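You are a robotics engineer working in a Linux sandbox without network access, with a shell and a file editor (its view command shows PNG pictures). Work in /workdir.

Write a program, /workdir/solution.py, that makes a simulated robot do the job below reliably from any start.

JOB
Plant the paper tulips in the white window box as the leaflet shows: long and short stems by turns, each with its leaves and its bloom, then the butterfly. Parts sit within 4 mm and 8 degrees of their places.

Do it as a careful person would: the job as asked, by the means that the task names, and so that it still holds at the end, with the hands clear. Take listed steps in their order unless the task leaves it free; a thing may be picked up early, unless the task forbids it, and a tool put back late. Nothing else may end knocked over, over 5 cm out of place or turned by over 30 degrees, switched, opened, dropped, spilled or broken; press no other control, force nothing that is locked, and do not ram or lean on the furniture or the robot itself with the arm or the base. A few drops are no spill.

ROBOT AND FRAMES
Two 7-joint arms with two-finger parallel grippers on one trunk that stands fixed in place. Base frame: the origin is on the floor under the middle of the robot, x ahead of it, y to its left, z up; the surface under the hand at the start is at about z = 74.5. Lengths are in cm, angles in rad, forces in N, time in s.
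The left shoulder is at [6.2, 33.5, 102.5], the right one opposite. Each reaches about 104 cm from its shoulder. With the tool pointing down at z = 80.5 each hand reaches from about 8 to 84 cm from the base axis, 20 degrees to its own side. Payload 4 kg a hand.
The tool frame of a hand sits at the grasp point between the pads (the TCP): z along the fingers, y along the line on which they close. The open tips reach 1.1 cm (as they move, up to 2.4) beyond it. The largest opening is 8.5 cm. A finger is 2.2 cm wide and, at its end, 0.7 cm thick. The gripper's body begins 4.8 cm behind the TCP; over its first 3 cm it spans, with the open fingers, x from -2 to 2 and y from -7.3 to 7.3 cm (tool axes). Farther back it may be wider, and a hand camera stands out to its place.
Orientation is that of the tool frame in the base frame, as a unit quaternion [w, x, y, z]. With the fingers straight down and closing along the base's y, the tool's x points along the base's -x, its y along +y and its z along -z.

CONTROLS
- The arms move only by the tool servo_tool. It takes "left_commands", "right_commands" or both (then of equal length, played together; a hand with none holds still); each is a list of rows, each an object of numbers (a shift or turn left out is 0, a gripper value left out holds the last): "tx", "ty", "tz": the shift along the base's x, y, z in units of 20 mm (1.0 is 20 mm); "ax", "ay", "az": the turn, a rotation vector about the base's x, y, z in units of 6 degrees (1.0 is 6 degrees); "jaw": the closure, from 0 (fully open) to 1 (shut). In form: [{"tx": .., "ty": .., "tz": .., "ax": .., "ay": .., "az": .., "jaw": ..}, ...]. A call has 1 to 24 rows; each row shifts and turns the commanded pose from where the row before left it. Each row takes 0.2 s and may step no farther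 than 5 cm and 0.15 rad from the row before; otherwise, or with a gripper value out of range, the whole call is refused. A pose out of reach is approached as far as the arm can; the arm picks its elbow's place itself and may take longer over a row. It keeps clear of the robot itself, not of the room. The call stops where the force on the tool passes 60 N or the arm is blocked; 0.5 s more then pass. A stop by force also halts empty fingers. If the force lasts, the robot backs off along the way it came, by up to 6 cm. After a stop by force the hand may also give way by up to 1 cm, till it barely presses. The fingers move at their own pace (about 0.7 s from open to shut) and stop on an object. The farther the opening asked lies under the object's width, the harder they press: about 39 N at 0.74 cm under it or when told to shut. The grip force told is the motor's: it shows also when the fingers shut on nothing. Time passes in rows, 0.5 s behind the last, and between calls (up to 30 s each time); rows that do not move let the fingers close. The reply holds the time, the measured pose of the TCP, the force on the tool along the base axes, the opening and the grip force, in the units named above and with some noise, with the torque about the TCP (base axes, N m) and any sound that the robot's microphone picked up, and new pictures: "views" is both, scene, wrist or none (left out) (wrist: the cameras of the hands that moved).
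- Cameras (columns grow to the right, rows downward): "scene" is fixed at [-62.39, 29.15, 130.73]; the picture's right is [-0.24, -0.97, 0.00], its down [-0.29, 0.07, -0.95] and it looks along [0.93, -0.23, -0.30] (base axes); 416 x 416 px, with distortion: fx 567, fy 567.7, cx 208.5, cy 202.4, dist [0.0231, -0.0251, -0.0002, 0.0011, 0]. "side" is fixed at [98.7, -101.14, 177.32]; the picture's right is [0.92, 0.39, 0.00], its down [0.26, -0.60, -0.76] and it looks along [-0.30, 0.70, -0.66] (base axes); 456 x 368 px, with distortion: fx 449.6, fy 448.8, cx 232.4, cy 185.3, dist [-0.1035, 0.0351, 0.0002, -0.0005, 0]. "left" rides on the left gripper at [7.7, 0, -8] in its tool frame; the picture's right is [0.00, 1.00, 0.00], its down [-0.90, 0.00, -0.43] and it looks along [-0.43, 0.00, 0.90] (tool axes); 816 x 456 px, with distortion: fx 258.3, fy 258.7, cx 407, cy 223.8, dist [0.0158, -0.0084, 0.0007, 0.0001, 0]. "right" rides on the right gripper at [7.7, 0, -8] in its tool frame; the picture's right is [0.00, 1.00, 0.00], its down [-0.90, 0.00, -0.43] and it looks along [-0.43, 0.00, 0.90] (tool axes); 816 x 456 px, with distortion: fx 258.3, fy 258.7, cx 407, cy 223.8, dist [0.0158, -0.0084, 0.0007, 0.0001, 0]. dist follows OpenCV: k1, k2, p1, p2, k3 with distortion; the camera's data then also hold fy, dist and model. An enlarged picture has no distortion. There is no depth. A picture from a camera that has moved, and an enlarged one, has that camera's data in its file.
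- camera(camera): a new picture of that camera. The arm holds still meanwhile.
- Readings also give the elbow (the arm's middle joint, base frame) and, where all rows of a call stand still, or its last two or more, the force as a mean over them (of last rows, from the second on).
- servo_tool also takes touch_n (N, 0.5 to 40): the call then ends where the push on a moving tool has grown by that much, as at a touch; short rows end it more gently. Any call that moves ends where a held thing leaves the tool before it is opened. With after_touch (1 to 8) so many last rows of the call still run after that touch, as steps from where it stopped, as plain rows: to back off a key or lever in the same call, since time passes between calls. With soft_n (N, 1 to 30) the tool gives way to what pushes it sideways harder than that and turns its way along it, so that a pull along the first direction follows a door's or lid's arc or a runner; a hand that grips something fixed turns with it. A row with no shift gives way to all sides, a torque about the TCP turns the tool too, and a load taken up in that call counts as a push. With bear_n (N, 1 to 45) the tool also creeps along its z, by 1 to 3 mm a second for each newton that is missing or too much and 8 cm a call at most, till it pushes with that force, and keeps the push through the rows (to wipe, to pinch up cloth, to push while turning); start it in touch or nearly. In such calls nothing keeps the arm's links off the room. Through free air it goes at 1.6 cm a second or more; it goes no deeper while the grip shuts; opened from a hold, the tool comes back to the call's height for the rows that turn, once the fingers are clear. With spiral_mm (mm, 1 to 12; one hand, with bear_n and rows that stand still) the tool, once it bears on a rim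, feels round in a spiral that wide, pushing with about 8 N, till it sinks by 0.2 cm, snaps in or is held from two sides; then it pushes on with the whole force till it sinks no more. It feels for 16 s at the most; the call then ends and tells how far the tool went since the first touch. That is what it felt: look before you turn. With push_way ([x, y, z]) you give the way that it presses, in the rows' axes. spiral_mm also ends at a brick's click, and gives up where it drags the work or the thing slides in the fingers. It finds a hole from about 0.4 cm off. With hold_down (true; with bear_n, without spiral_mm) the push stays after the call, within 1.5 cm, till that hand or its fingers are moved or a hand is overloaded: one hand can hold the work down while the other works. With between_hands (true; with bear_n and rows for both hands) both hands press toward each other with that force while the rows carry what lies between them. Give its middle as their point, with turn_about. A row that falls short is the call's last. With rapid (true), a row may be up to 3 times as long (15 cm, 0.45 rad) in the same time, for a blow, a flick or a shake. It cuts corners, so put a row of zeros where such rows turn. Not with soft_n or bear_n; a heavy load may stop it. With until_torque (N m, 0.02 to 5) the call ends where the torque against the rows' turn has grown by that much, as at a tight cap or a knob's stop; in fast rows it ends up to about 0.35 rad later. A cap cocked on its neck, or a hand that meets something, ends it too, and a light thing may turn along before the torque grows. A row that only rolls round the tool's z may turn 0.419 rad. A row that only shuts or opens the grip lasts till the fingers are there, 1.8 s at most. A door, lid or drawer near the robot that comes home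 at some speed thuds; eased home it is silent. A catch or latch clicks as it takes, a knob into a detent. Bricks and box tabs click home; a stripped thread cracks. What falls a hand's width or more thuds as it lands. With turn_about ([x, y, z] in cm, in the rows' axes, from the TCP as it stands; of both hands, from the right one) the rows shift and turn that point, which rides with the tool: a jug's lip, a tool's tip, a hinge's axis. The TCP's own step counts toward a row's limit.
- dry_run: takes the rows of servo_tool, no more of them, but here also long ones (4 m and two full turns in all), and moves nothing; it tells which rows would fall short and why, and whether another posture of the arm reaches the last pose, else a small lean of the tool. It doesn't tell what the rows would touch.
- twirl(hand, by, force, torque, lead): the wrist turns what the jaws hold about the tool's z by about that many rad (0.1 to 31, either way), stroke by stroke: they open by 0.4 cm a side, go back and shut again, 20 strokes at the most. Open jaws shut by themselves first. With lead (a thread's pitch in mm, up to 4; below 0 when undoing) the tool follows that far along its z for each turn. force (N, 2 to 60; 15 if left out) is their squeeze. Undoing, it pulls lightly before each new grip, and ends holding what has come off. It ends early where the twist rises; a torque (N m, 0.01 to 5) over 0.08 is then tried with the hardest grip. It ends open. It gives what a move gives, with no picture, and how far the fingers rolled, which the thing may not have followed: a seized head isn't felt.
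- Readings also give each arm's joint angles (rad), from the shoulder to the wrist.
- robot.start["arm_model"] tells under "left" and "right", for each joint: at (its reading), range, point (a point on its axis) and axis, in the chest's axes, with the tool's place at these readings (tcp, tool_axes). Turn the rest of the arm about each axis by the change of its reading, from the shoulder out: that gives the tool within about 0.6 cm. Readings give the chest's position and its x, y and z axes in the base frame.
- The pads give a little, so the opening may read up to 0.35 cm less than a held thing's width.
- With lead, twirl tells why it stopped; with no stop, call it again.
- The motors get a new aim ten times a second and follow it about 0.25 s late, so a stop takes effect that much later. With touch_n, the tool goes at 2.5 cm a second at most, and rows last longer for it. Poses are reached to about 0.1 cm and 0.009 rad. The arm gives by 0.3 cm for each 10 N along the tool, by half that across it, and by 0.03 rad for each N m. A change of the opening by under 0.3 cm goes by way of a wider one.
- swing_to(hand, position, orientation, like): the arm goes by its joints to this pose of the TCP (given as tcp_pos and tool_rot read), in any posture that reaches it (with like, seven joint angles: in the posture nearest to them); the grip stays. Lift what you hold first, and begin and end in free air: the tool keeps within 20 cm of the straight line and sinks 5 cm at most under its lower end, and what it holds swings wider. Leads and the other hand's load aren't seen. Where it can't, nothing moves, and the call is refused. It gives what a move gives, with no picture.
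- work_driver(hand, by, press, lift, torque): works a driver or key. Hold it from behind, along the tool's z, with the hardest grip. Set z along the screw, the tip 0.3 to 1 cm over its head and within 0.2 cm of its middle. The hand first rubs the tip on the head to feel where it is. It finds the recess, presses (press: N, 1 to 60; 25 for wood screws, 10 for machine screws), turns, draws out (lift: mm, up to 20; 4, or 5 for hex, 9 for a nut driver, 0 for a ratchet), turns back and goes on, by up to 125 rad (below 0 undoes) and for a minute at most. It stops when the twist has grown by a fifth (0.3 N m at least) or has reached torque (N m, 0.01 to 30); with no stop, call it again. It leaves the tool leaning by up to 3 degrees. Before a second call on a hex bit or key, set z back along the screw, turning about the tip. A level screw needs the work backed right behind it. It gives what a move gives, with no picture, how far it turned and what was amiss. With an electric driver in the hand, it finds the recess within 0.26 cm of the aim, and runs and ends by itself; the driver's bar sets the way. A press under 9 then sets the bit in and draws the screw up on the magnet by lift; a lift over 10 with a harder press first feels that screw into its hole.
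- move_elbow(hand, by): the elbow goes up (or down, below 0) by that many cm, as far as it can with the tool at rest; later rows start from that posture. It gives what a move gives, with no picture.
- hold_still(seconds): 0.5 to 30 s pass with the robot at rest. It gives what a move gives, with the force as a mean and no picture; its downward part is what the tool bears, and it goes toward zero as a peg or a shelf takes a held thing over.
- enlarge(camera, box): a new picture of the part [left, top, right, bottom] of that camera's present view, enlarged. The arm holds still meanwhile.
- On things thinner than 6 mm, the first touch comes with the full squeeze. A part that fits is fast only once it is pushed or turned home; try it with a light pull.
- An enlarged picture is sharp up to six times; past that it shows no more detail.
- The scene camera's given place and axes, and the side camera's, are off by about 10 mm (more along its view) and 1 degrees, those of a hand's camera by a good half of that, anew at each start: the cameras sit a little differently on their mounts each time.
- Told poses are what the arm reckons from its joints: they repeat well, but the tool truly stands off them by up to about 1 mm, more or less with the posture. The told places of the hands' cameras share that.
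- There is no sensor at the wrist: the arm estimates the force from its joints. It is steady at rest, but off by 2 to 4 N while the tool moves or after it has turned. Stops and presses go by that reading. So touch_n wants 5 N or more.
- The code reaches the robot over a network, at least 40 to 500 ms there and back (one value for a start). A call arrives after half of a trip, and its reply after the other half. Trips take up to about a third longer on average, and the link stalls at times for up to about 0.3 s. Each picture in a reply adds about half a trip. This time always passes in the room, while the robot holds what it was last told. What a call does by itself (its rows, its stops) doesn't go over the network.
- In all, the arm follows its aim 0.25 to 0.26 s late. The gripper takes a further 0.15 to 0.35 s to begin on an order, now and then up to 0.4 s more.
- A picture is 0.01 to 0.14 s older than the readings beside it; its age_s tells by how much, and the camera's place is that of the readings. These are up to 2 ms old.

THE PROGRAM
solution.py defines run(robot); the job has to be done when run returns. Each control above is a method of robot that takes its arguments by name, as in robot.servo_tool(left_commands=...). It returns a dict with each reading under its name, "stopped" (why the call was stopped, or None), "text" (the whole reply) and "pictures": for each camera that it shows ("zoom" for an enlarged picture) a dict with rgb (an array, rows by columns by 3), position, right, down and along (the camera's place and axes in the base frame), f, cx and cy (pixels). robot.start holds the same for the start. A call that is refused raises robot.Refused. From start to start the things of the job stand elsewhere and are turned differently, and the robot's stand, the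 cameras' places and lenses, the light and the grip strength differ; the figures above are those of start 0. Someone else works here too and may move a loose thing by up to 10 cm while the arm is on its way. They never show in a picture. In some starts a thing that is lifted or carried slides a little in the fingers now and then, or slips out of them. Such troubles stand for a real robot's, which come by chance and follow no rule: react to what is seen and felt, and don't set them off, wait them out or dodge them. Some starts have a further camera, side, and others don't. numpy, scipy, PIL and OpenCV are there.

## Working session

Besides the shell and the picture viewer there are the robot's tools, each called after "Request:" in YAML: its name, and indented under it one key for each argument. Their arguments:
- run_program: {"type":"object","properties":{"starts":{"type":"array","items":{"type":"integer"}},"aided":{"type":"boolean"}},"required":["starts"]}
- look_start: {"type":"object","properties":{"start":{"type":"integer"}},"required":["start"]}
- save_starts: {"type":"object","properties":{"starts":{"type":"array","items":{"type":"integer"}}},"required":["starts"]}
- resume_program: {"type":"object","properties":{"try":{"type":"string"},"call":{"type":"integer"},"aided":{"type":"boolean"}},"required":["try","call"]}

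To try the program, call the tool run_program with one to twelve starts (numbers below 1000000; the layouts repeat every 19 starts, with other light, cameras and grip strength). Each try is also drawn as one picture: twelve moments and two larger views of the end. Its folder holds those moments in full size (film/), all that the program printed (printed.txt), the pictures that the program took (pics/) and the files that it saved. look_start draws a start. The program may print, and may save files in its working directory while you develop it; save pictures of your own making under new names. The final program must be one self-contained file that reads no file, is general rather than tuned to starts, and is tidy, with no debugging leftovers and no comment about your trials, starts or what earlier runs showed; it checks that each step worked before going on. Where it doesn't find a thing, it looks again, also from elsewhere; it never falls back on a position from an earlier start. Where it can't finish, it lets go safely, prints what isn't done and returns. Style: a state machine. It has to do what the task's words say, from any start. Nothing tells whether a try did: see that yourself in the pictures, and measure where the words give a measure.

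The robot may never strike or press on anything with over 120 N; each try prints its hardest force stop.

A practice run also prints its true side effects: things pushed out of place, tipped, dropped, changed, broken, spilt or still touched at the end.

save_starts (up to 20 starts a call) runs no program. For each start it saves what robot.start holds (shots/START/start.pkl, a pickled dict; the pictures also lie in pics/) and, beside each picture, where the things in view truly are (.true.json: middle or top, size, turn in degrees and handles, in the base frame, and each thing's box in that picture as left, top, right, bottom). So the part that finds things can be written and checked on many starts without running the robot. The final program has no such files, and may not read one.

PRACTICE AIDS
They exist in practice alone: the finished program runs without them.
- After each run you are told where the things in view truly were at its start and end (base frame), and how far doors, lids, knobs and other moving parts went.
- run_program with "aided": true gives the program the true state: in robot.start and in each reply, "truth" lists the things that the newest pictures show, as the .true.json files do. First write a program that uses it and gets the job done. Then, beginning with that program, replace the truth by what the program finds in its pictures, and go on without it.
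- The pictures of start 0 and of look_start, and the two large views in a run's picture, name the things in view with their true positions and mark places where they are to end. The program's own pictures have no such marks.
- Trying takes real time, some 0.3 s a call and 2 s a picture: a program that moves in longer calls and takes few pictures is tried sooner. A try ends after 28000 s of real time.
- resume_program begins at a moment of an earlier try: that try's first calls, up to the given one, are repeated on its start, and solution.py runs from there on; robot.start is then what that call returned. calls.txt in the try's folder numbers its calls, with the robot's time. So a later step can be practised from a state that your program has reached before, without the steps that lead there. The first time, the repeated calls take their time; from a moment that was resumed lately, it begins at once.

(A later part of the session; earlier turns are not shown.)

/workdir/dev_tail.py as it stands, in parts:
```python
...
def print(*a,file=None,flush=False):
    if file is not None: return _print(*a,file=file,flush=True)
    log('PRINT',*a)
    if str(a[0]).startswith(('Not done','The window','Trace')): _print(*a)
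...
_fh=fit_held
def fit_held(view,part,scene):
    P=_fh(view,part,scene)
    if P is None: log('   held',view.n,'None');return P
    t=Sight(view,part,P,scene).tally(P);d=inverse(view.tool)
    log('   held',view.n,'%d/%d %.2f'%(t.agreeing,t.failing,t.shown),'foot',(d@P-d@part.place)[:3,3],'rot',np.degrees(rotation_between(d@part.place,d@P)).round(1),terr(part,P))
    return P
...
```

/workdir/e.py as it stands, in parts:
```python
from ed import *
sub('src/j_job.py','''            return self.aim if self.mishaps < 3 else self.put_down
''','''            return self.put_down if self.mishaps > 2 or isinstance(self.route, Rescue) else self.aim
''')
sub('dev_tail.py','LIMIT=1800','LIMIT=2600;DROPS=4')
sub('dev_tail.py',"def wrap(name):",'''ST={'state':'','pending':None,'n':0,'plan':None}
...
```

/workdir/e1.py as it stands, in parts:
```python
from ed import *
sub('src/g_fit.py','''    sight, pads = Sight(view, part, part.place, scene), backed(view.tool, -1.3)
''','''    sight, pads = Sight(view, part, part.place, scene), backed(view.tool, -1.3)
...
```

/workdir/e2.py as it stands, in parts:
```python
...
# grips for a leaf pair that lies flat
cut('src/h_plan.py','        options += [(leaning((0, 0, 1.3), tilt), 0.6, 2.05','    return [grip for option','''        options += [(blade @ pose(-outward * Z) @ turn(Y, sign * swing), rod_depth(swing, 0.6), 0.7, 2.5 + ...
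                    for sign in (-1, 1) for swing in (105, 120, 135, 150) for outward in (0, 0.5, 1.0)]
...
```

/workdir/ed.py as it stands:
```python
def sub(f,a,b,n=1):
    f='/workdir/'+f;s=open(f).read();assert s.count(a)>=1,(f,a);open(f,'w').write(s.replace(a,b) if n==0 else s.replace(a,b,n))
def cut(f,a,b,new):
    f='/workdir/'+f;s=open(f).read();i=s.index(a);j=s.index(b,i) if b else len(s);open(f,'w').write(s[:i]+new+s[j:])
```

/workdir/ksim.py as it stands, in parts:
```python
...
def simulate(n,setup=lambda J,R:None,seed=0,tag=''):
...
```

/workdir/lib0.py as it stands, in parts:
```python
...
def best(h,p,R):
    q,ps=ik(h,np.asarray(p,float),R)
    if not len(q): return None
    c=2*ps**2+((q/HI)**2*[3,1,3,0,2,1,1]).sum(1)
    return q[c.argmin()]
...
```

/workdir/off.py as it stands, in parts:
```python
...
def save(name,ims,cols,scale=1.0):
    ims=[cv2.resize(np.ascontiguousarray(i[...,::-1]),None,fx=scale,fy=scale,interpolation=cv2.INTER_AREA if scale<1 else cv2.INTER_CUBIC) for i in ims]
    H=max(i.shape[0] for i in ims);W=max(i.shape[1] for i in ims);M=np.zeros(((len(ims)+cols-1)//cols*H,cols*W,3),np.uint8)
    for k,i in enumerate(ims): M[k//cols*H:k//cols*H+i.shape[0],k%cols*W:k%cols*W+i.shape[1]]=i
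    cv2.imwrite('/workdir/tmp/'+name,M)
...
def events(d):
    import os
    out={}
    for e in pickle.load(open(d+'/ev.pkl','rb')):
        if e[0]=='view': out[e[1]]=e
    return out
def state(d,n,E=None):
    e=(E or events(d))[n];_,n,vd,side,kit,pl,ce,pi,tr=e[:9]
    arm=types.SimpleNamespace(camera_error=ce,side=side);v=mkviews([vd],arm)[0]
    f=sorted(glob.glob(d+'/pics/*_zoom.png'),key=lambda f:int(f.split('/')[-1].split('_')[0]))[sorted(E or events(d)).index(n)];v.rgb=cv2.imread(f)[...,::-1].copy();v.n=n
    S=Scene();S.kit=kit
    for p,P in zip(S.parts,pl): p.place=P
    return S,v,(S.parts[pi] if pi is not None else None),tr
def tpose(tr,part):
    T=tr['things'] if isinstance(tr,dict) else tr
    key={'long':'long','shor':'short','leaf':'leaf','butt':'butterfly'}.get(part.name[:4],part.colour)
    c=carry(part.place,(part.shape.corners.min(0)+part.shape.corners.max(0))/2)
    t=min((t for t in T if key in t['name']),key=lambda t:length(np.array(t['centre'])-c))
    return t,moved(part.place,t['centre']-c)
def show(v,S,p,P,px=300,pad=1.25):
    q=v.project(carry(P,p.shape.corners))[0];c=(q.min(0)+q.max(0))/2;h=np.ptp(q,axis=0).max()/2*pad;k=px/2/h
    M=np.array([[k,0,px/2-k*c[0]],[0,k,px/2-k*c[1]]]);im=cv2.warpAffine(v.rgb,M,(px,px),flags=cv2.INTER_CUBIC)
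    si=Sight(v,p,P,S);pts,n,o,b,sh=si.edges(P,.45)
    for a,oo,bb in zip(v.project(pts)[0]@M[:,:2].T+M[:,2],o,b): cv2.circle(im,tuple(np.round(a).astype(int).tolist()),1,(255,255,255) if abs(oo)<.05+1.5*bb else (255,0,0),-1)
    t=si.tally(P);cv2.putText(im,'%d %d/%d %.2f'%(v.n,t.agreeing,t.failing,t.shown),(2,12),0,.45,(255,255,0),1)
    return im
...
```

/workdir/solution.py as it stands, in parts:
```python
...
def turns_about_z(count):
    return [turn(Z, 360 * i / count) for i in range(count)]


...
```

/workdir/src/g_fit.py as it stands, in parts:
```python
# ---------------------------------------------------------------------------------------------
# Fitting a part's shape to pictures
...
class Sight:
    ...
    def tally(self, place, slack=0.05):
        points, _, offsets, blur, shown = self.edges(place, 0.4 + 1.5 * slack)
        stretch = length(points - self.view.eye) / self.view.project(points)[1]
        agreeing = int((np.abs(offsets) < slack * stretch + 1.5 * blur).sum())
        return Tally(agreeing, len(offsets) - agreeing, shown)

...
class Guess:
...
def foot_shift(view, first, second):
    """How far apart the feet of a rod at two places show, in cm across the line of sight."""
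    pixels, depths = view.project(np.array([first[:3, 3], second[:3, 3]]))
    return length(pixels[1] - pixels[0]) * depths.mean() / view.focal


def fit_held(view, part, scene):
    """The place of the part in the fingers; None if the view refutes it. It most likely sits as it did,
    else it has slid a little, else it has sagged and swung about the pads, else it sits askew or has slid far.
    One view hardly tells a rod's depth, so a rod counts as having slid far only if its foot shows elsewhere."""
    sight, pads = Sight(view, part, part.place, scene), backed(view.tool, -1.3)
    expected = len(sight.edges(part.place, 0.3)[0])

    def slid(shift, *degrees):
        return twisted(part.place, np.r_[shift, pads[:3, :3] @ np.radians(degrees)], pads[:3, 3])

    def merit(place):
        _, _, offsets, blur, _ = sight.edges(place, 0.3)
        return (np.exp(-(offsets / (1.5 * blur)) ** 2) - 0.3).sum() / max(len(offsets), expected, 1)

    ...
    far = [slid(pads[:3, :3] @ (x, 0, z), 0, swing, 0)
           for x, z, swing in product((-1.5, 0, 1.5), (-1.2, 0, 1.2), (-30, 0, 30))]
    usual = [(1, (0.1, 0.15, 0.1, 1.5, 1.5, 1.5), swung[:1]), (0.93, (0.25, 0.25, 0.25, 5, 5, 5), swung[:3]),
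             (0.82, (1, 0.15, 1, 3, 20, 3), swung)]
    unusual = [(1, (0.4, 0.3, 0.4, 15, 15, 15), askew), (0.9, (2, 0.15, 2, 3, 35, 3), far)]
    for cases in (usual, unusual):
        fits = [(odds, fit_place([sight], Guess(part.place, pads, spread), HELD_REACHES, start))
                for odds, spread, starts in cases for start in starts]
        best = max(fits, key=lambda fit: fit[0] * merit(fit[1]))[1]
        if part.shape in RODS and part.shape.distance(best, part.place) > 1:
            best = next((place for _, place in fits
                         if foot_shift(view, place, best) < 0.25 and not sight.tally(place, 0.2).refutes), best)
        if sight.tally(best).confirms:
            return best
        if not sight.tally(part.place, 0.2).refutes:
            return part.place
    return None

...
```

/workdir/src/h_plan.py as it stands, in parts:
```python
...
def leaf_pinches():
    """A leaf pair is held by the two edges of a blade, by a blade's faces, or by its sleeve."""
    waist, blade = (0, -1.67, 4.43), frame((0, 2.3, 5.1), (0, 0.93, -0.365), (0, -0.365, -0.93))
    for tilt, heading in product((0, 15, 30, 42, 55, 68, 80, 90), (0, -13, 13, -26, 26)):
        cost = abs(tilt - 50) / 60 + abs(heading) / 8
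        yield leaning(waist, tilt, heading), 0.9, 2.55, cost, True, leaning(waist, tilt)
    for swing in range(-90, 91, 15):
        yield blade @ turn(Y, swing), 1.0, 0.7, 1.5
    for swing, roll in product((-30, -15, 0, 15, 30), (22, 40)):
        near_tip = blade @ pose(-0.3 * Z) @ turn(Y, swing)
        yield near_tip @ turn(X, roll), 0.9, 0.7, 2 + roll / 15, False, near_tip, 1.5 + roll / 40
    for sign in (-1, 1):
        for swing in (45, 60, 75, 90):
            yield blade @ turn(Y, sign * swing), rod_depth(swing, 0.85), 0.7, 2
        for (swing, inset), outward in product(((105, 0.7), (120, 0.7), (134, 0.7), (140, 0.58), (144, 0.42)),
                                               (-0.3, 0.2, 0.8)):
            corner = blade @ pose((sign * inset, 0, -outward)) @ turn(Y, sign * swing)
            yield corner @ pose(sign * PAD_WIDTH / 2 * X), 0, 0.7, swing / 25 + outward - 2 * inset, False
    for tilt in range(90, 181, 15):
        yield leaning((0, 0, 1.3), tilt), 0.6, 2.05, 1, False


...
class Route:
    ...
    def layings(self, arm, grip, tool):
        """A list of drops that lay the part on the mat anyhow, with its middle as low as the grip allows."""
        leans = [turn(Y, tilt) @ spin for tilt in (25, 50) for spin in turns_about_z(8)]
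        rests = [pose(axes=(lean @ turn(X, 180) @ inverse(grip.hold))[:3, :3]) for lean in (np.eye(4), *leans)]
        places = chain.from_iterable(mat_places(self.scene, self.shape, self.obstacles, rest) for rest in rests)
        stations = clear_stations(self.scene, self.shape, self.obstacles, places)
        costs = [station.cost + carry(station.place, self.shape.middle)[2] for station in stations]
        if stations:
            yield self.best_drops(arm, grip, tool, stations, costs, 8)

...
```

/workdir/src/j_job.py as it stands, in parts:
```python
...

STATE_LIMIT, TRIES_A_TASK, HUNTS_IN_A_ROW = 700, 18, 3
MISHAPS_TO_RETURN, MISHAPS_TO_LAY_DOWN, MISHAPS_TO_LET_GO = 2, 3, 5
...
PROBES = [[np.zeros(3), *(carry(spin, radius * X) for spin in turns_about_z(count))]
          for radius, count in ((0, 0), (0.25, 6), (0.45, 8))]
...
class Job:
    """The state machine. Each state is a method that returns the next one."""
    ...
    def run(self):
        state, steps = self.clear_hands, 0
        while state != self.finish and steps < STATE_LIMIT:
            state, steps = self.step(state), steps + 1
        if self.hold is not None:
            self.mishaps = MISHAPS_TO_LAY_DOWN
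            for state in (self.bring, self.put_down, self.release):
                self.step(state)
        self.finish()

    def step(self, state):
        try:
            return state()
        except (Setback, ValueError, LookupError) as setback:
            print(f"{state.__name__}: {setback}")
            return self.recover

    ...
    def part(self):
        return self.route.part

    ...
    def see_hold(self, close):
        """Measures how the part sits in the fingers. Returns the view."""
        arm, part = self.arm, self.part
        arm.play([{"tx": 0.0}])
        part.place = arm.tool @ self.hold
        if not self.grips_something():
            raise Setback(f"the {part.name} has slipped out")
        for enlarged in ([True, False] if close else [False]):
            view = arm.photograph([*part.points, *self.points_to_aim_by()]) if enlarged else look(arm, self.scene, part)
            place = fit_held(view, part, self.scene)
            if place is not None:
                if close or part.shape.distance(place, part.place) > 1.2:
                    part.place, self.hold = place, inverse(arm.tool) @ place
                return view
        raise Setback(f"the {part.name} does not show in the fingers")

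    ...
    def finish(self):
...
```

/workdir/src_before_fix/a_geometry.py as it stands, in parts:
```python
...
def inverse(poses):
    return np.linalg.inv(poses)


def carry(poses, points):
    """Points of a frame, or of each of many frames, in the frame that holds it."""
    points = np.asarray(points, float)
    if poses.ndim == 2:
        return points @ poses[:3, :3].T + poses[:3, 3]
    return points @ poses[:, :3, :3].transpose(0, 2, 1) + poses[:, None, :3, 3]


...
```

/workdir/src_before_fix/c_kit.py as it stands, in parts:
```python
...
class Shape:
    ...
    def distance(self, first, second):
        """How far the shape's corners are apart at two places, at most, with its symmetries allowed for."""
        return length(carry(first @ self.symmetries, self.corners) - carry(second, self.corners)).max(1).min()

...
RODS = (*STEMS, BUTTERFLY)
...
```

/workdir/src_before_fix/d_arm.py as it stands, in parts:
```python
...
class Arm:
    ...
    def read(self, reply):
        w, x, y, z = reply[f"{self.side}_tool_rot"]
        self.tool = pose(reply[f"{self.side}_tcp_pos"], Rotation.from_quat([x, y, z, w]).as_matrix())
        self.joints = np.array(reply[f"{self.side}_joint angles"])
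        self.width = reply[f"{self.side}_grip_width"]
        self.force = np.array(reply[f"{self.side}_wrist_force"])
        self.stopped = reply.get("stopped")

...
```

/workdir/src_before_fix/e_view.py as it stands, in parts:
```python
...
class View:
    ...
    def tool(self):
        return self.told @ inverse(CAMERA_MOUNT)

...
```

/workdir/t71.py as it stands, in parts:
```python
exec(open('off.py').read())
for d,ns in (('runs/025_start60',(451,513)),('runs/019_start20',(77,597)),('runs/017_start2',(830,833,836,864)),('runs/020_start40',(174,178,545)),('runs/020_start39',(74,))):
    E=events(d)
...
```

```bash
cd /workdir && cat > t72.py <<'E'
src=open('off.py').read();exec(src)
code=open('src/g_fit.py').read();a=code.index('def fit_held');b=code.index('# ------',a)
exec(code[a:b].replace("        best = max(fits","        FITS.append([(o,merit(P),P,sight) for o,P in fits])\n        best = max(fits"))
ims=[]
for d,ns in (('runs/025_start60',(513,)),('runs/019_start20',(77,80,81,82))):
    E=events(d)
    for n in ns:
        if n not in E: continue
        S,v,p,tr=state(d,n,E);FITS=[];fit_held(v,p,S);t,_=tpose(tr,p);print(d,n,'truth tilt',t['tilt'])
        F=FITS[0];best=max(F,key=lambda f:f[0]*f[1])
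        for o,m,P,si in F[:4]+sorted(F[4:],key=lambda f:-f[1])[:3]:
            a,b=si.tally(P),si.tally(P,.2)
            print('  ',o,'%.3f'%m,'dist %.2f shift %.2f tilt %.1f'%(p.shape.distance(P,p.place),foot_shift(v,P,best[2]),np.degrees(np.arccos(P[2,2]))),a.agreeing,a.failing,b.agreeing,b.failing)
        ims+=[show(v,S,p,F[0][2],400,1.3),show(v,S,p,best[2],400,1.3)]
save('a.png',ims,2)
E
OMP_NUM_THREADS=1 python t72.py; grep -A12 "held 77 " runs/019_start20/log.txt | cut -c1-200
```

```text
runs/025_start60 513 truth tilt 0
   1 0.082 dist 0.25 shift 0.02 tilt 1.8 44 29 59 14
   0.93 0.091 dist 0.34 shift 0.01 tilt 2.1 45 30 63 12
   0.93 0.085 dist 0.39 shift 0.01 tilt 2.4 48 27 62 13
   0.93 0.086 dist 0.41 shift 0.01 tilt 2.5 49 26 61 14
   0.82 0.141 dist 1.93 shift 0.00 tilt 14.5 48 23 59 12
   0.82 0.133 dist 1.48 shift 0.00 tilt 10.2 49 25 59 15
   0.82 0.128 dist 1.61 shift 0.01 tilt 11.4 51 23 62 12
runs/019_start20 77 truth tilt 93
   1 0.203 dist 0.12 shift 0.20 tilt 84.1 41 18 50 9
   0.93 0.220 dist 0.25 shift 0.13 tilt 85.1 41 19 49 11
   0.93 0.203 dist 0.24 shift 0.14 tilt 85.0 42 17 48 11
   0.93 0.232 dist 0.20 shift 0.13 tilt 85.1 42 17 49 10
   0.82 0.338 dist 1.67 shift 0.00 tilt 97.5 41 10 48 3
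   0.82 0.272 dist 2.85 shift 0.05 tilt 107.3 41 16 49 8
   0.82 0.262 dist 3.41 shift 0.04 tilt 113.6 40 15 48 7
runs/019_start20 80 truth tilt 79
   1 0.243 dist 0.09 shift 0.00 tilt 84.2 38 21 46 13
   0.93 0.218 dist 0.31 shift 0.06 tilt 84.4 41 17 43 15
   0.93 0.248 dist 0.10 shift 0.02 tilt 84.2 41 19 47 13
   0.93 0.221 dist 0.29 shift 0.06 tilt 84.5 39 18 42 15
   0.82 0.286 dist 0.57 shift 0.21 tilt 79.6 41 17 43 15
   0.82 0.276 dist 0.31 shift 0.11 tilt 82.5 40 19 45 14
   0.82 0.275 dist 0.50 shift 0.19 tilt 80.0 41 18 43 16
   held 77 41/10 0.38 foot [ 0.64 -0.11 -1.52] rot [ 0.5 13.7 -0.1] err [0.02 0.11 0.37] tilt 97.5/93 yaw 22/-159.0
77 195s bring aim stage [-12.8 -13.4   1.3] up 0.10 tilt 20 az -148 
   held 80 38/21 0.37 foot [0.04 0.04 0.  ] rot [ 0.   0.3 -0.1] err [-0.07 -0.12  0.42] tilt 84.2/79 yaw -101/79.0
   stop 81 the force on the tool changed by as much [47.7   7.53 79.95] [-1.4  0.   2.7]
   stop 82 the force on the tool changed by as much [47.73  7.52 79.89] [-0.6  1.   0.5]
82 205s release 1 [] err [ 0.06 -0.05 -0.42] tilt 84.3/100 yaw -101/79.0 
85 205s choose -> inspect [('butterfly', array([-7. , -9.4,  1.6]))] 
85 222s inspect missing [] 
92 222s choose -> inspect [('long stem', array([-14. ,   3.5,   8.1]))] 
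92 241s inspect missing [] 
101 241s choose -> inspect [('long stem', array([-14. ,  -6.5,   8. ])), ('short stem', array([-14. , -11.5,   6.5]))] 
101 266s inspect missing [] 
111 266s choose long stem [-14.    3.5   8.1] cost 0.4 right w 1.0 tilt 14 az 88 up 1.00 
```

View /workdir/tmp/a.png

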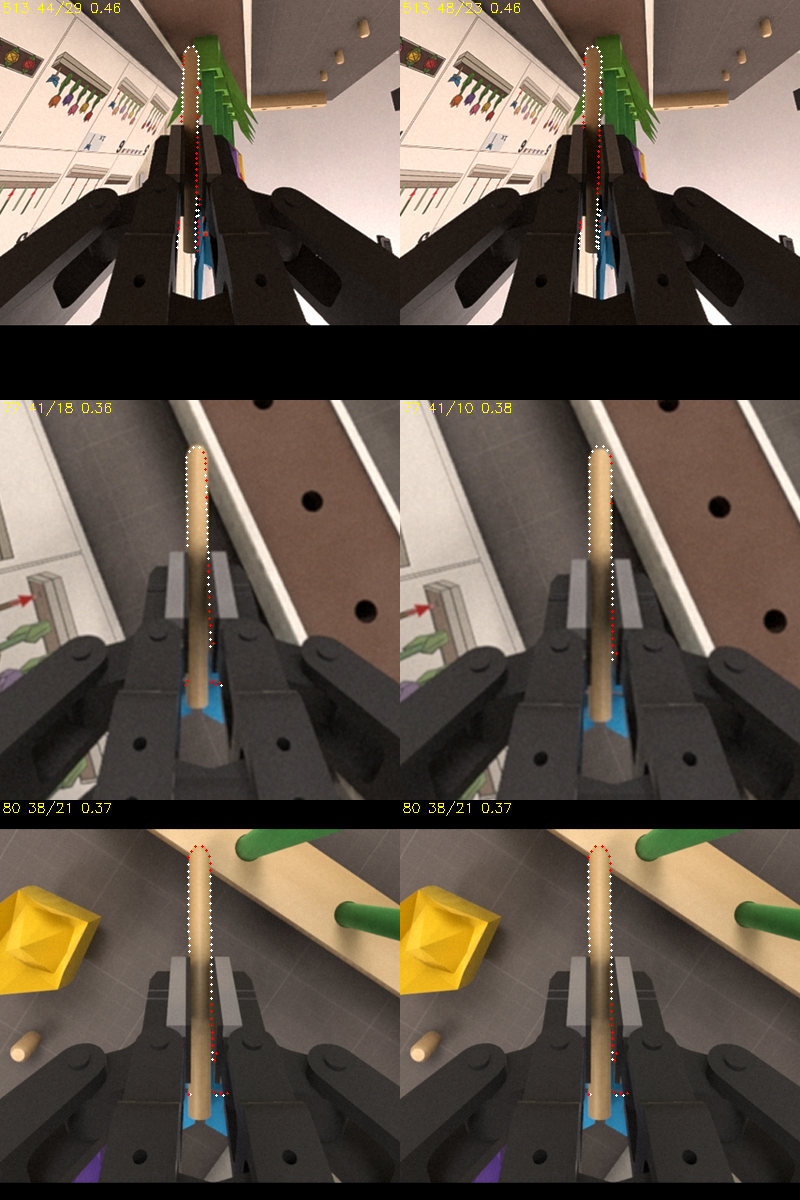

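```bash
cd /workdir && PYTHONPATH=. python - <<'E'
from ed import *
sub('src/g_fit.py','def fit_held(view, part, scene):','def fit_held(view, part, scene, wary):')
sub('src/g_fit.py','''    One view hardly tells a rod's depth, so a rod counts as having slid far only if its foot shows elsewhere."""''',
'''    One view hardly tells a rod's depth: a wary fit has it slide far only if its foot shows elsewhere."""''')
sub('src/g_fit.py','if part.shape in RODS and part.shape.distance(best','if wary and part.shape in RODS and part.shape.distance(best')
sub('src/j_job.py','fit_held(view, part, self.scene)','fit_held(view, part, self.scene, wary=self.misses < len(PROBES) - 1)')
sub('dev_tail.py','def fit_held(view,part,scene):\n    P=_fh(view,part,scene)','def fit_held(view,part,scene,wary):\n    P=_fh(view,part,scene,wary)')
sub('ksim.py','def fit_held(view,part,scene):','def fit_held(view,part,scene,wary):')
E
awk 'length>120{print FILENAME": "FNR}' src/*.py
cat > t73.py <<'E'
__name__='x';import sys
exec(open('/workdir/ksim.py').read())
_ins=Job.insert
def insert(J):
    k=J.part.name
    if k in FAIL and FAIL[k]>0: FAIL[k]-=1;return J.try_again
    return _ins(J)
Job.insert=insert
_pd=Job.put_down
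def put_down(J):
    P=J.arm.tool@J.hold;nx=_pd(J);P2=J.arm.tool@J.hold
    OUT.append('    PUT_DOWN %s at %s up %.2f mishaps %d'%(J.part.name,carry(inverse(J.scene.kit),carry(P2,J.part.shape.middle)).round(1),P2[2,2],J.mishaps));return nx
Job.put_down=put_down
for n in map(int,sys.argv[1:]):
    FAIL={'butterfly':9,'short stem':9,'leaf pair':3,'red bloom':6}
    ok,h,o=simulate(n);print(h);print('\n'.join(OUT),flush=True)
E
(OMP_NUM_THREADS=1 timeout 420 python t73.py 3 0 > tmp/k1.txt 2>&1 &) ; OMP_NUM_THREADS=1 timeout 420 python t73.py 1 7 > tmp/k2.txt 2>&1; sleep 20; cat tmp/k1.txt tmp/k2.txt
```

```text
Traceback (most recent call last):
  File "/workdir/t73.py", line 2, in <module>
    exec(open('/workdir/ksim.py').read())
    ~~~~^^^^^^^^^^^^^^^^^^^^^^^^^^^^^^^^^
  File "<string>", line 2, in <module>
  File "<string>", line 2, in <module>
  File "<string>", line 1853, in <module>
AttributeError: 'NoneType' object has no attribute '__dict__'. Did you mean: '__dir__'?
Traceback (most recent call last):
  File "/workdir/t73.py", line 2, in <module>
    exec(open('/workdir/ksim.py').read())
    ~~~~^^^^^^^^^^^^^^^^^^^^^^^^^^^^^^^^^
  File "<string>", line 2, in <module>
  File "<string>", line 2, in <module>
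  File "<string>", line 1853, in <module>
AttributeError: 'NoneType' object has no attribute '__dict__'. Did you mean: '__dir__'?
```

```bash
cd /workdir && sed -i "1s/.*/import sys/; 2s/.*/exec(open('\/workdir\/ksim.py').read().split(\"if __name__\")[0])/" t73.py && { OMP_NUM_THREADS=1 timeout 420 python t73.py 3 0 > tmp/k1.txt 2>&1 & OMP_NUM_THREADS=1 timeout 420 python t73.py 1 7 > tmp/k2.txt 2>&1; wait; }; cat tmp/k1.txt tmp/k2.txt
```

```text
OK  L3 picks 22 t 893 swings 29 gap (0.28, 'grasp', 'leaf pair') carry n 1098 z 18/37 off 0.00 cpu 162 {'heldswing': 2}
    -> [-14  -6   0] up1.0 t0 a-149
    -> ORIGIN[-14 -12   0] up1.0 t0 a116
    -> [18 -7  0] up1.0 t0 a109
    PUT_DOWN short stem at [18.  -7.5  6.5] up 1.00 mishaps 3
    -> [ 32 -10   0] up1.0 t42 a26
    -> [ -6 -10   0] up1.0 t14 a147
    -> [ -6 -10   0] up1.0 t44 a147
  pick butterfly[-18  -7   1] l c16.1 w0.8 t20 a-43
    -> [-14  -6   0] up1.0 t70 a150
    -> [-14  -6   0] up1.0 t68 a150
    -> ORIGIN[-18 -14   0] up0.1 t21 a-44
  pick butterfly[-18  -7   1] l c14.4 w0.8 t20 a-41
    -> [-14 -16   0] up1.0 t70 a0
    -> [-14 -16   0] up1.0 t69 a0
OK  L0 picks 23 t 912 swings 22 gap (0.51, 'grasp', 'leaf pair') carry n 1107 z 18/34 off 0.00 cpu 186 
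    -> [-14  -6   0] up1.0 t0 a-149
    -> ORIGIN[-14 -11   0] up1.0 t0 a116
    -> [19 -9  0] up1.0 t0 a108
    PUT_DOWN short stem at [19.  -9.5  6.5] up 1.00 mishaps 3
    -> [-8 -2  0] up1.0 t42 a86
  pick leaf pair[39 17  3] r c3.4 w2.5 t42 a73
  pick leaf pair[34 -9  3] r c3.6 w2.5 t15 a28
    -> [ 24 -10   0] up1.0 t14 a147
    -> [ 24 -10   0] up1.0 t44 a57
  pick butterfly[-18  10   1] l c15.1 w0.8 t20 a-52
    -> [-14  -6   0] up1.0 t70 a-59
    -> [-14  -6   0] up1.0 t68 a-59
    -> ORIGIN[-19   3   0] up0.1 t21 a-53
  pick butterfly[-18  10   1] l c15.3 w0.8 t20 a-50
    -> [-14  -6   0] up1.0 t69 a-29
    -> [-14   4   0] up1.0 t69 a-15
  pick butterfly[-13   3   7] r c8.4 w0.8 t55 a124
    -> [-14   4   0] up1.0 t50 a60
OK  L1 picks 26 t 1006 swings 19 gap (0.11, 'bring', 'butterfly') carry n 1209 z 17/34 off 0.00 cpu 242 
  pick leaf pair[18  7  3] r c6.5 w0.7 t25 a40 CLEAR
    -> [ 10 -11   0] up1.0 t25 a32
  pick butterfly[8 7 1] l c16.2 w0.8 t35 a-22 CLEAR
    -> [32 -6  1] up0.1 t34 a33
    -> [-14   4   0] up1.0 t15 a149
    -> ORIGIN[-14 -11   0] up1.0 t15 a146
    -> [-1 -9  1] up0.4 t52 a9
    PUT_DOWN short stem at [-7.  -9.5  4. ] up 0.43 mishaps 3
    -> [-8 -1  0] up1.0 t54 a87
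  pick leaf pair[48 -5  3] r c6.7 w0.7 t36 a61
    -> [ 10 -11   0] up1.0 t36 a58
  pick leaf pair[39 16  3] r c7.0 w0.7 t48 a57
    -> [37 -1  0] up1.0 t48 a46
    -> [ -6 -10   0] up1.0 t30 a0
    -> [ -6 -10   0] up1.0 t45 a-3
  pick butterfly[ 26 -10   1] r c9.7 w0.8 t50 a33
    -> [-14 -17   0] up1.0 t35 a-30
    -> [-14 -17   0] up1.0 t34 a-30
    -> ORIGIN[32 -6  0] up0.1 t50 a33
  pick butterfly[26 -9  1] l c10.4 w0.8 t34 a34
    -> [-14  -7   0] up1.0 t50 a-59
    -> [-14  -6   0] up1.0 t49 a-60
```

```bash
cd /workdir && PYTHONPATH=. python - <<'E'
from ed import *
sub('src/h_plan.py','for tilt in (25, 50) for spin in turns_about_z(8)]\n        rests','for tilt in (25, 50, 70) for spin in turns_about_z(8)]\n        rests')
sub('src/h_plan.py','costs = [station.cost + carry(station.place, self.shape.middle)[2] for station in stations]','costs = [station.cost + 3 * carry(station.place, self.shape.middle)[2] for station in stations]')
E
cat > t74.py <<'E'
import sys
exec(open('/workdir/ksim.py').read().split("if __name__")[0])
_ins=Job.insert
def insert(J):
    k=J.part.name
    if k in FAIL and FAIL[k]>0: FAIL[k]-=1;return J.try_again
    return _ins(J)
Job.insert=insert
_pd=Job.put_down
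def put_down(J):
    nx=_pd(J);P2=J.arm.tool@J.hold
    OUT.append('    PUT_DOWN %s at %s up %.2f mishaps %d'%(J.part.name,carry(inverse(J.scene.kit),carry(P2,J.part.shape.middle)).round(1),P2[2,2],J.mishaps));return nx
Job.put_down=put_down
n,STATE_LIMIT=map(int,sys.argv[1:]);FAIL={'long stem':9}
ok,h,o=simulate(n);print(h);print('\n'.join(o),flush=True)
E
{ OMP_NUM_THREADS=1 timeout 150 python t74.py 3 60 > tmp/k1.txt 2>&1 & OMP_NUM_THREADS=1 timeout 150 python t74.py 0 12 > tmp/k2.txt 2>&1; wait; }; cut -c1-200 tmp/k1.txt tmp/k2.txt; ./build.sh final; awk 'length>120' solution.py | wc -l; diff final_024.py solution.py | grep -c '^[<>]'; cp solution.py final_026.py
```

```text
BAD L3 picks 3 t 187 swings 7 gap (-0.99, 'bring', 'long stem') carry n 247 z 26/71 off 0.11 cpu 38 {'heldswing': 2}
    -> ORIGIN[-14  -2   0] up1.0 t14 a137
    -> ORIGIN[-14  -2   0] up1.0 t14 a138
    -> [25 -8  1] up0.3 t59 a153
    PUT_DOWN long stem at [ 32.  -10.5   3.8] up 0.32 mishaps 3
    -> [ -4 -14   1] up0.4 t52 a-144
    PUT_DOWN long stem at [ 1.  -8.5  4.6] up 0.42 mishaps 3
the long stem did not go home
the long stem did not go home
the long stem did not go home
the long stem did not go home
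the long stem did not go home
the long stem did not go home
Not done: long stem at hole 3, long stem at hole 5, short stem at hole 2, short stem at hole 4, leaf pair at hole 1, leaf pair at hole 2, leaf pair at hole 3, leaf pair at hole 4, leaf pair at hole 5,
BAD L0 picks 1 t 91 swings 2 gap (0.67, 'put_down', 'long stem') carry n 93 z 20/31 off 0.00 cpu 28 {'heldswing': 2}
    -> [14 -4  1] up0.3 t70 a136
    PUT_DOWN long stem at [19.  -9.5  3.9] up 0.33 mishaps 3
Not done: long stem at hole 1, long stem at hole 3, long stem at hole 5, short stem at hole 2, short stem at hole 4, leaf pair at hole 1, leaf pair at hole 2, leaf pair at hole 3, leaf pair at hole 4,
2524 solution.py
0
68
```

```bash
cd /workdir && PYTHONPATH=. python - <<'E'
from ed import *
cut('src/j_job.py','        while state != self.finish and steps','        self.finish()\n','''        while state != self.finish and steps < STATE_LIMIT + (0 if self.hold is None else STATES_TO_UNLOAD):
            state, steps = self.step(state), steps + 1
        if self.hold is not None:
            self.step(self.put_down)
            self.step(self.release)
''')
sub('src/j_job.py','STATE_LIMIT, TRIES_A_TASK, HUNTS_IN_A_ROW = 700, 18, 3','STATE_LIMIT, STATES_TO_UNLOAD, TRIES_A_TASK, HUNTS_IN_A_ROW = 700, 60, 18, 3')
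E
{ OMP_NUM_THREADS=1 timeout 150 python t74.py 3 60 > tmp/k1.txt 2>&1 & OMP_NUM_THREADS=1 timeout 150 python t74.py 5 50 > tmp/k2.txt 2>&1; wait; }; cut -c1-150 tmp/k1.txt tmp/k2.txt | grep -v "did not go"; ./build.sh final; awk 'length>120' solution.py | wc -l; diff final_024.py solution.py; cp solution.py final_026.py
```

```text
BAD L3 picks 3 t 191 swings 7 gap (0.8, 'release', 'long stem') carry n 162 z 18/32 off 0.00 cpu 27 
    -> ORIGIN[-14  -2   0] up1.0 t14 a137
    -> ORIGIN[-14  -2   0] up1.0 t14 a138
    -> [25 -8  1] up0.3 t59 a153
    PUT_DOWN long stem at [ 32.  -10.5   3.8] up 0.32 mishaps 3
Not done: long stem at hole 5, short stem at hole 2, short stem at hole 4, leaf pair at hole 1, leaf pair at hole 2, leaf pair at hole 3, leaf pair at
BAD L5 picks 2 t 142 swings 2 gap (1.34, 'release', 'long stem') carry n 82 z 15/20 off 0.00 cpu 25 
    -> ORIGIN[-14  -1   0] up1.0 t0 a-116
    -> ORIGIN[-14  -1   0] up1.0 t1 a-130
    -> [-10  -5   1] up0.3 t70 a134
    PUT_DOWN long stem at [ -5.  -10.5   4. ] up 0.34 mishaps 3
Not done: long stem at hole 3, long stem at hole 5, short stem at hole 2, short stem at hole 4, leaf pair at hole 1, leaf pair at hole 2, leaf pair at
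2523 solution.py
0
1232c1232,1238
< def fit_held(view, part, scene):
---
> def foot_shift(view, first, second):
>     """How far apart the feet of a rod at two places show, in cm across the line of sight."""
>     pixels, depths = view.project(np.array([first[:3, 3], second[:3, 3]]))
>     return length(pixels[1] - pixels[0]) * depths.mean() / view.focal
> 
> 
> def fit_held(view, part, scene, wary):
1234c1240,1241
<     else it has slid a little, else it has sagged and swung about the pads, else it sits askew or has slid far."""
---
>     else it has slid a little, else it has sagged and swung about the pads, else it sits askew or has slid far.
>     One view hardly tells a rod's depth: a wary fit has it slide far only if its foot shows elsewhere."""
1255a1263,1265
>         if wary and part.shape in RODS and part.shape.distance(best, part.place) > 1:
>             best = next((place for _, place in fits
>                          if foot_shift(view, place, best) < 0.25 and not sight.tally(place, 0.2).refutes), best)
1758,1764c1768,1773
<     def drops(self, arm, grip, tool):
<         """Lists of stations to put the part at, each with a tool pose, best first: the goal, then the way stations."""
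<         def options(stations, onward, count):
<             tools, cost = self.access(stations, [grip], [arm])
<             total = cost[0, :, 0] + np.c_[onward] + angle_between(tools[:, 0], tool) / 200
<             best = np.unravel_index(np.argsort(total, axis=None)[:min(np.isfinite(total).sum(), count)], total.shape)
<             return [(stations[i], tools[i, 0, s]) for i, s in zip(*best)]
---
>     def best_drops(self, arm, grip, tool, stations, onward, count):
>         """The best few of the stations to put the part at, each with a tool pose."""
>         tools, cost = self.access(stations, [grip], [arm])
>         total = cost[0, :, 0] + np.c_[onward] + angle_between(tools[:, 0], tool) / 200
>         best = np.unravel_index(np.argsort(total, axis=None)[:min(np.isfinite(total).sum(), count)], total.shape)
>         return [(stations[i], tools[i, 0, s]) for i, s in zip(*best)]
1765a1775,1776
>     def drops(self, arm, grip, tool):
>         """Lists of drops: at the goal, then at the way stations."""
1767c1778
<             yield options([self.goal], [0], 6)
---
>             yield self.best_drops(arm, grip, tool, [self.goal], [0], 6)
1769c1780,1790
<             yield options(*self.detours[:2], 8)
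---
>             yield self.best_drops(arm, grip, tool, *self.detours[:2], 8)
> 
>     def layings(self, arm, grip, tool):
>         """A list of drops that lay the part on the mat anyhow, with its middle as low as the grip allows."""
>         leans = [turn(Y, tilt) @ spin for tilt in (25, 50, 70) for spin in turns_about_z(8)]
>         rests = [pose(axes=(lean @ turn(X, 180) @ inverse(grip.hold))[:3, :3]) for lean in (np.eye(4), *leans)]
>         places = chain.from_iterable(mat_places(self.scene, self.shape, self.obstacles, rest) for rest in rests)
>         stations = clear_stations(self.scene, self.shape, self.obstacles, places)
>         costs = [station.cost + 3 * carry(station.place, self.shape.middle)[2] for station in stations]
>         if stations:
>             yield self.best_drops(arm, grip, tool, stations, costs, 8)
2018c2039,2040
< STATE_LIMIT, TRIES_A_TASK, HUNTS_IN_A_ROW = 700, 18, 3
---
> STATE_LIMIT, STATES_TO_UNLOAD, TRIES_A_TASK, HUNTS_IN_A_ROW = 700, 60, 18, 3
> MISHAPS_TO_RETURN, MISHAPS_TO_LAY_DOWN, MISHAPS_TO_LET_GO = 2, 3, 5
2060c2082
<         while state != self.finish and steps < STATE_LIMIT:
---
>         while state != self.finish and steps < STATE_LIMIT + (0 if self.hold is None else STATES_TO_UNLOAD):
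2338c2360
<             place = fit_held(view, part, self.scene)
---
>             place = fit_held(view, part, self.scene, wary=self.misses < len(PROBES) - 1)
2352c2374
<         """Carries the part to above its goal, else to a way station, else back to where it was."""
---
>         """Carries the part to above its goal, else to a way station, else back to where it was, else to the mat."""
2357,2358c2379,2381
<         lists = chain(self.route.drops(arm, grip, arm.tool) if self.mishaps < 2 else [],
<                       [[(origin, origin.place @ grip.hold)]])
---
>         lists = chain(self.route.drops(arm, grip, arm.tool) if self.mishaps < MISHAPS_TO_RETURN else [],
>                       [[(origin, origin.place @ grip.hold)]] if self.mishaps < MISHAPS_TO_LAY_DOWN else [],
>                       self.route.layings(arm, grip, arm.tool))
2368c2391
<             return self.put_down if self.mishaps > 2 or isinstance(self.route, Rescue) else self.aim
---
>             return self.put_down if self.mishaps >= MISHAPS_TO_LAY_DOWN or isinstance(self.route, Rescue) else self.aim
2385a2409
>                 self.mishaps += 1
2433c2457,2460
<         return self.aim if self.misses < len(PROBES) else self.bring
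---
>         if self.misses < len(PROBES):
>             return self.aim
>         self.mishaps += 1
>         return self.bring
2476c2503
<                 return self.bring if self.mishaps < 4 else self.put_down
---
>                 return self.bring if self.mishaps < MISHAPS_TO_LET_GO else self.put_down
```

Request:
run_program:
  starts: [67,68]
  aided: false

```text
start 67: the program ran to its end; ended at 1167 s after 485 calls; force stops 0; side effects: none; picture: runs/026_start67/film.png
truly, at the start (base frame, cm): long paper stem middle [37.7, 12.5, 83.4], turned -90.0 degrees; paper leaf pair middle [41.6, -56.6, 74.5], turned -87.0 degrees; red paper tulip middle [36.0, -25.5, 77.9], turned -66.0 degrees; short paper stem middle [27.7, 12.5, 81.9], turned -90.0 degrees; paper leaf pair middle [31.9, -39.5, 78.9], turned 93.0 degrees; yellow paper tulip middle [36.1, 1.2, 77.9], turned 153.0 degrees; long paper stem middle [42.7, 12.5, 83.4], turned -90.0 degrees; paper leaf pair middle [23.1, -19.8, 78.9], turned -14.0 degrees; pink paper tulip middle [26.4, -33.1, 77.9], turned 133.0 degrees; short paper stem middle [32.7, 12.5, 81.9], turned -90.0 degrees; paper leaf pair middle [26.6, -46.8, 78.9], turned 127.0 degrees; purple paper tulip middle [35.8, -6.3, 77.9], turned 130.0 degrees; long paper stem middle [47.8, 12.5, 83.4], turned -90.0 degrees; paper leaf pair middle [57.5, -41.3, 78.9], turned 150.0 degrees; orange paper tulip middle [35.9, -14.0, 77.9], turned -18.0 degrees; blue butterfly pick middle [40.9, 5.5, 75.9], turned -87.0 degrees
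truly, at the end (base frame, cm): long paper stem middle [44.2, -23.5, 84.4], turned -86.0 degrees; paper leaf pair middle [44.3, -23.4, 83.4], turned -90.0 degrees; red paper tulip middle [44.2, -1.5, 92.9], turned -90.0 degrees; short paper stem middle [44.3, -18.0, 82.9], turned -90.0 degrees; paper leaf pair middle [44.3, -1.4, 83.4], turned 90.0 degrees; yellow paper tulip middle [44.3, -7.1, 89.9], turned 180.0 degrees; long paper stem middle [44.2, -1.5, 84.4], turned -86.0 degrees; paper leaf pair middle [44.3, -12.5, 83.4], turned -90.0 degrees; pink paper tulip middle [44.3, -12.5, 92.9], turned 90.0 degrees; short paper stem middle [44.2, -7.0, 82.9], turned -82.0 degrees; paper leaf pair middle [44.3, -7.0, 83.4], turned 89.0 degrees; purple paper tulip middle [44.3, -18.0, 89.9], turned 0.0 degrees; long paper stem middle [44.3, -12.5, 84.4], turned -89.0 degrees; paper leaf pair middle [44.2, -18.0, 83.4], turned -86.0 degrees; orange paper tulip middle [44.3, -23.5, 92.9], turned -90.0 degrees; blue butterfly pick middle [43.7, -29.2, 82.3], turned -89.0 degrees
The window box is planted.

start 68: the program ran to its end; ended at 943 s after 432 calls; force stops 0; side effects: none; picture: runs/026_start68/film.png
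truly, at the start (base frame, cm): long paper stem middle [37.8, 12.5, 83.4], turned -90.0 degrees; paper leaf pair middle [22.6, -36.4, 78.9], turned -37.0 degrees; red paper tulip middle [34.6, -23.5, 77.9], turned -50.0 degrees; short paper stem middle [27.7, 12.5, 81.9], turned -90.0 degrees; paper leaf pair middle [41.6, -37.9, 78.9], turned 54.0 degrees; yellow paper tulip middle [26.1, 3.6, 77.9], turned -6.0 degrees; long paper stem middle [42.7, 12.5, 83.4], turned -90.0 degrees; paper leaf pair middle [39.5, -46.3, 78.9], turned -143.0 degrees; pink paper tulip middle [30.4, -33.6, 77.9], turned 120.0 degrees; short paper stem middle [32.7, 12.5, 81.9], turned -90.0 degrees; paper leaf pair middle [61.5, -44.8, 78.9], turned -130.0 degrees; purple paper tulip middle [29.2, -8.0, 77.9], turned -90.0 degrees; long paper stem middle [47.7, 12.5, 83.4], turned -90.0 degrees; paper leaf pair middle [51.0, -43.9, 78.9], turned 23.0 degrees; orange paper tulip middle [29.2, -15.0, 77.9], turned -90.0 degrees; blue butterfly pick middle [35.8, -11.4, 75.9], turned 156.0 degrees
truly, at the end (base frame, cm): long paper stem middle [44.2, -23.5, 84.4], turned -86.0 degrees; paper leaf pair middle [44.3, -18.0, 83.4], turned -90.0 degrees; red paper tulip middle [44.2, -1.5, 92.9], turned -90.0 degrees; short paper stem middle [44.2, -18.0, 82.9], turned -98.0 degrees; paper leaf pair middle [44.2, -7.0, 83.4], turned 91.0 degrees; yellow paper tulip middle [44.3, -7.0, 89.9], turned 0.0 degrees; long paper stem middle [44.2, -12.5, 84.4], turned -87.0 degrees; paper leaf pair middle [44.3, -12.5, 83.4], turned -90.0 degrees; pink paper tulip middle [44.3, -12.5, 92.9], turned 89.0 degrees; short paper stem middle [44.3, -7.0, 82.9], turned -91.0 degrees; paper leaf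 pair middle [44.2, -23.5, 83.4], turned -90.0 degrees; purple paper tulip middle [44.3, -18.0, 89.9], turned -89.0 degrees; long paper stem middle [44.2, -1.5, 84.4], turned -80.0 degrees; paper leaf pair middle [44.3, -1.5, 83.4], turned 86.0 degrees; orange paper tulip middle [44.3, -23.5, 92.9], turned -90.0 degrees; blue butterfly pick middle [43.7, -29.2, 82.3], turned -90.0 degrees
The window box is planted.
```

```bash
cd /workdir; cat runs/026_start6*/printed.txt; ls -l --time-style=full-iso runs/026_start6*/ | cut -c30-; for d in runs/023_* runs/024_*; do echo $d $(stat -c %y $d/pics/000_left.png | cut -c12-19) $(stat -c %y $d/film.png | cut -c12-19); done; cmp solution.py final_026.py && echo same
```

```text
The window box is planted.
The window box is planted.


628 1970-01-01 00:00:00.000000000 +0000 calls.txt
096 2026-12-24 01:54:37.610773391 +0000 film
745 1970-01-01 00:00:00.000000000 +0000 film.png
288 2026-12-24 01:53:32.103424571 +0000 pics
 27 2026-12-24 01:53:56.826775223 +0000 printed.txt
162 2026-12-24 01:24:20.976593015 +0000 solution.py



433 1970-01-01 00:00:00.000000000 +0000 calls.txt
096 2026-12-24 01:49:16.606787807 +0000 film
007 1970-01-01 00:00:00.000000000 +0000 film.png
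288 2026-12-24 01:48:12.460223893 +0000 pics
 27 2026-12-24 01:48:35.870951913 +0000 printed.txt
162 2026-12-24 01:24:21.439910165 +0000 solution.py
runs/023_start43 00:00:00 00:00:00
runs/023_start44 00:00:00 00:00:00
runs/023_start45 00:00:00 00:00:00
runs/023_start46 00:00:00 00:00:00
runs/023_start47 00:00:00 00:00:00
runs/023_start48 00:00:00 00:00:00
runs/023_start49 00:00:00 00:00:00
runs/023_start50 00:00:00 00:00:00
runs/023_start51 00:00:00 00:00:00
runs/023_start52 00:00:00 00:00:00
runs/023_start53 00:00:00 00:00:00
runs/023_start54 00:00:00 00:00:00
runs/024_start55 00:00:00 00:00:00
runs/024_start56 00:00:00 00:00:00
runs/024_start57 00:00:00 00:00:00
runs/024_start58 00:00:00 00:00:00
runs/024_start59 00:00:00 00:00:00
runs/024_start60 00:00:00 00:00:00
runs/024_start61 00:00:00 00:00:00
runs/024_start62 00:00:00 00:00:00
runs/024_start63 00:00:00 00:00:00
runs/024_start64 00:00:00 00:00:00
runs/024_start65 00:00:00 00:00:00
runs/024_start66 00:00:00 00:00:00
same
```

View /workdir/runs/026_start67/film.png

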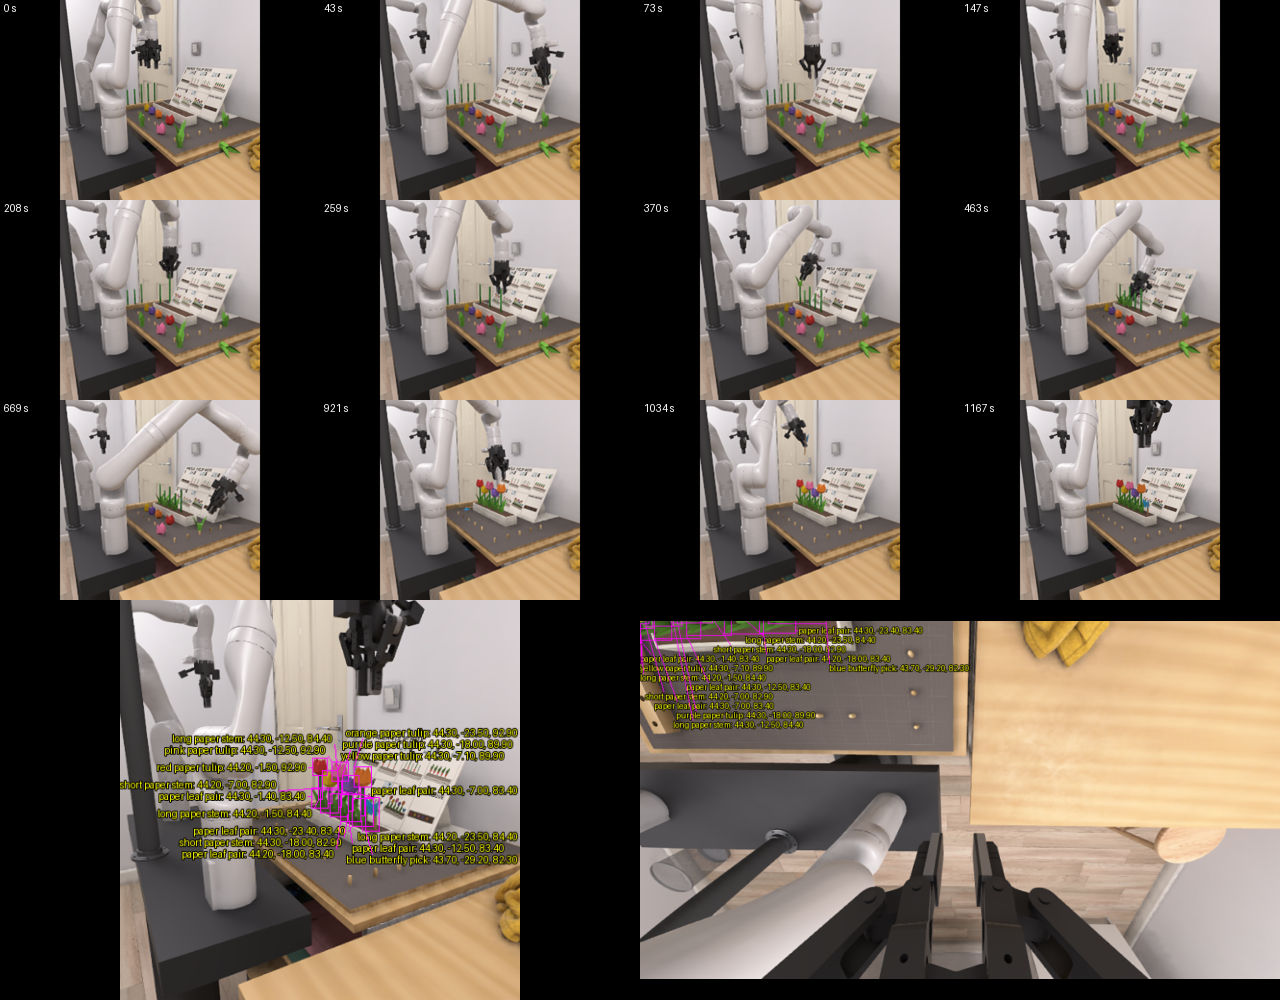

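```bash
cd /workdir && for d in runs/023_* runs/024_* runs/025_*; do echo $d $(stat -c %y $d/solution.py | cut -c12-19) $(stat -c %y $d/pics | cut -c12-19) $(wc -l < $d/calls.txt); done
```

```text
runs/023_start43 20:37:09 21:02:48 455
runs/023_start44 20:37:11 21:02:48 446
runs/023_start45 20:37:11 21:07:47 478
runs/023_start46 20:37:12 21:13:37 526
runs/023_start47 20:37:53 21:09:48 468
runs/023_start48 20:38:41 21:12:10 513
runs/023_start49 20:37:54 21:03:07 440
runs/023_start50 20:37:51 21:06:10 511
runs/023_start51 20:37:56 21:24:52 661
runs/023_start52 20:38:42 21:11:36 535
runs/023_start53 20:38:49 21:08:58 530
runs/023_start54 20:38:43 21:08:36 487
runs/024_start55 21:33:24 22:10:11 484
runs/024_start56 21:34:12 22:03:31 419
runs/024_start57 21:33:22 22:07:22 446
runs/024_start58 21:32:42 22:16:34 573
runs/024_start59 21:32:41 22:07:08 469
runs/024_start60 21:33:26 00:12:59 5022
runs/024_start61 21:32:42 22:08:33 441
runs/024_start62 21:32:43 22:07:09 442
runs/024_start63 21:34:14 22:09:35 456
runs/024_start64 21:33:26 22:12:19 484
runs/024_start65 21:34:18 22:14:39 516
runs/024_start66 21:34:18 22:12:46 514
runs/025_start60 00:37:26 01:07:12 604
```

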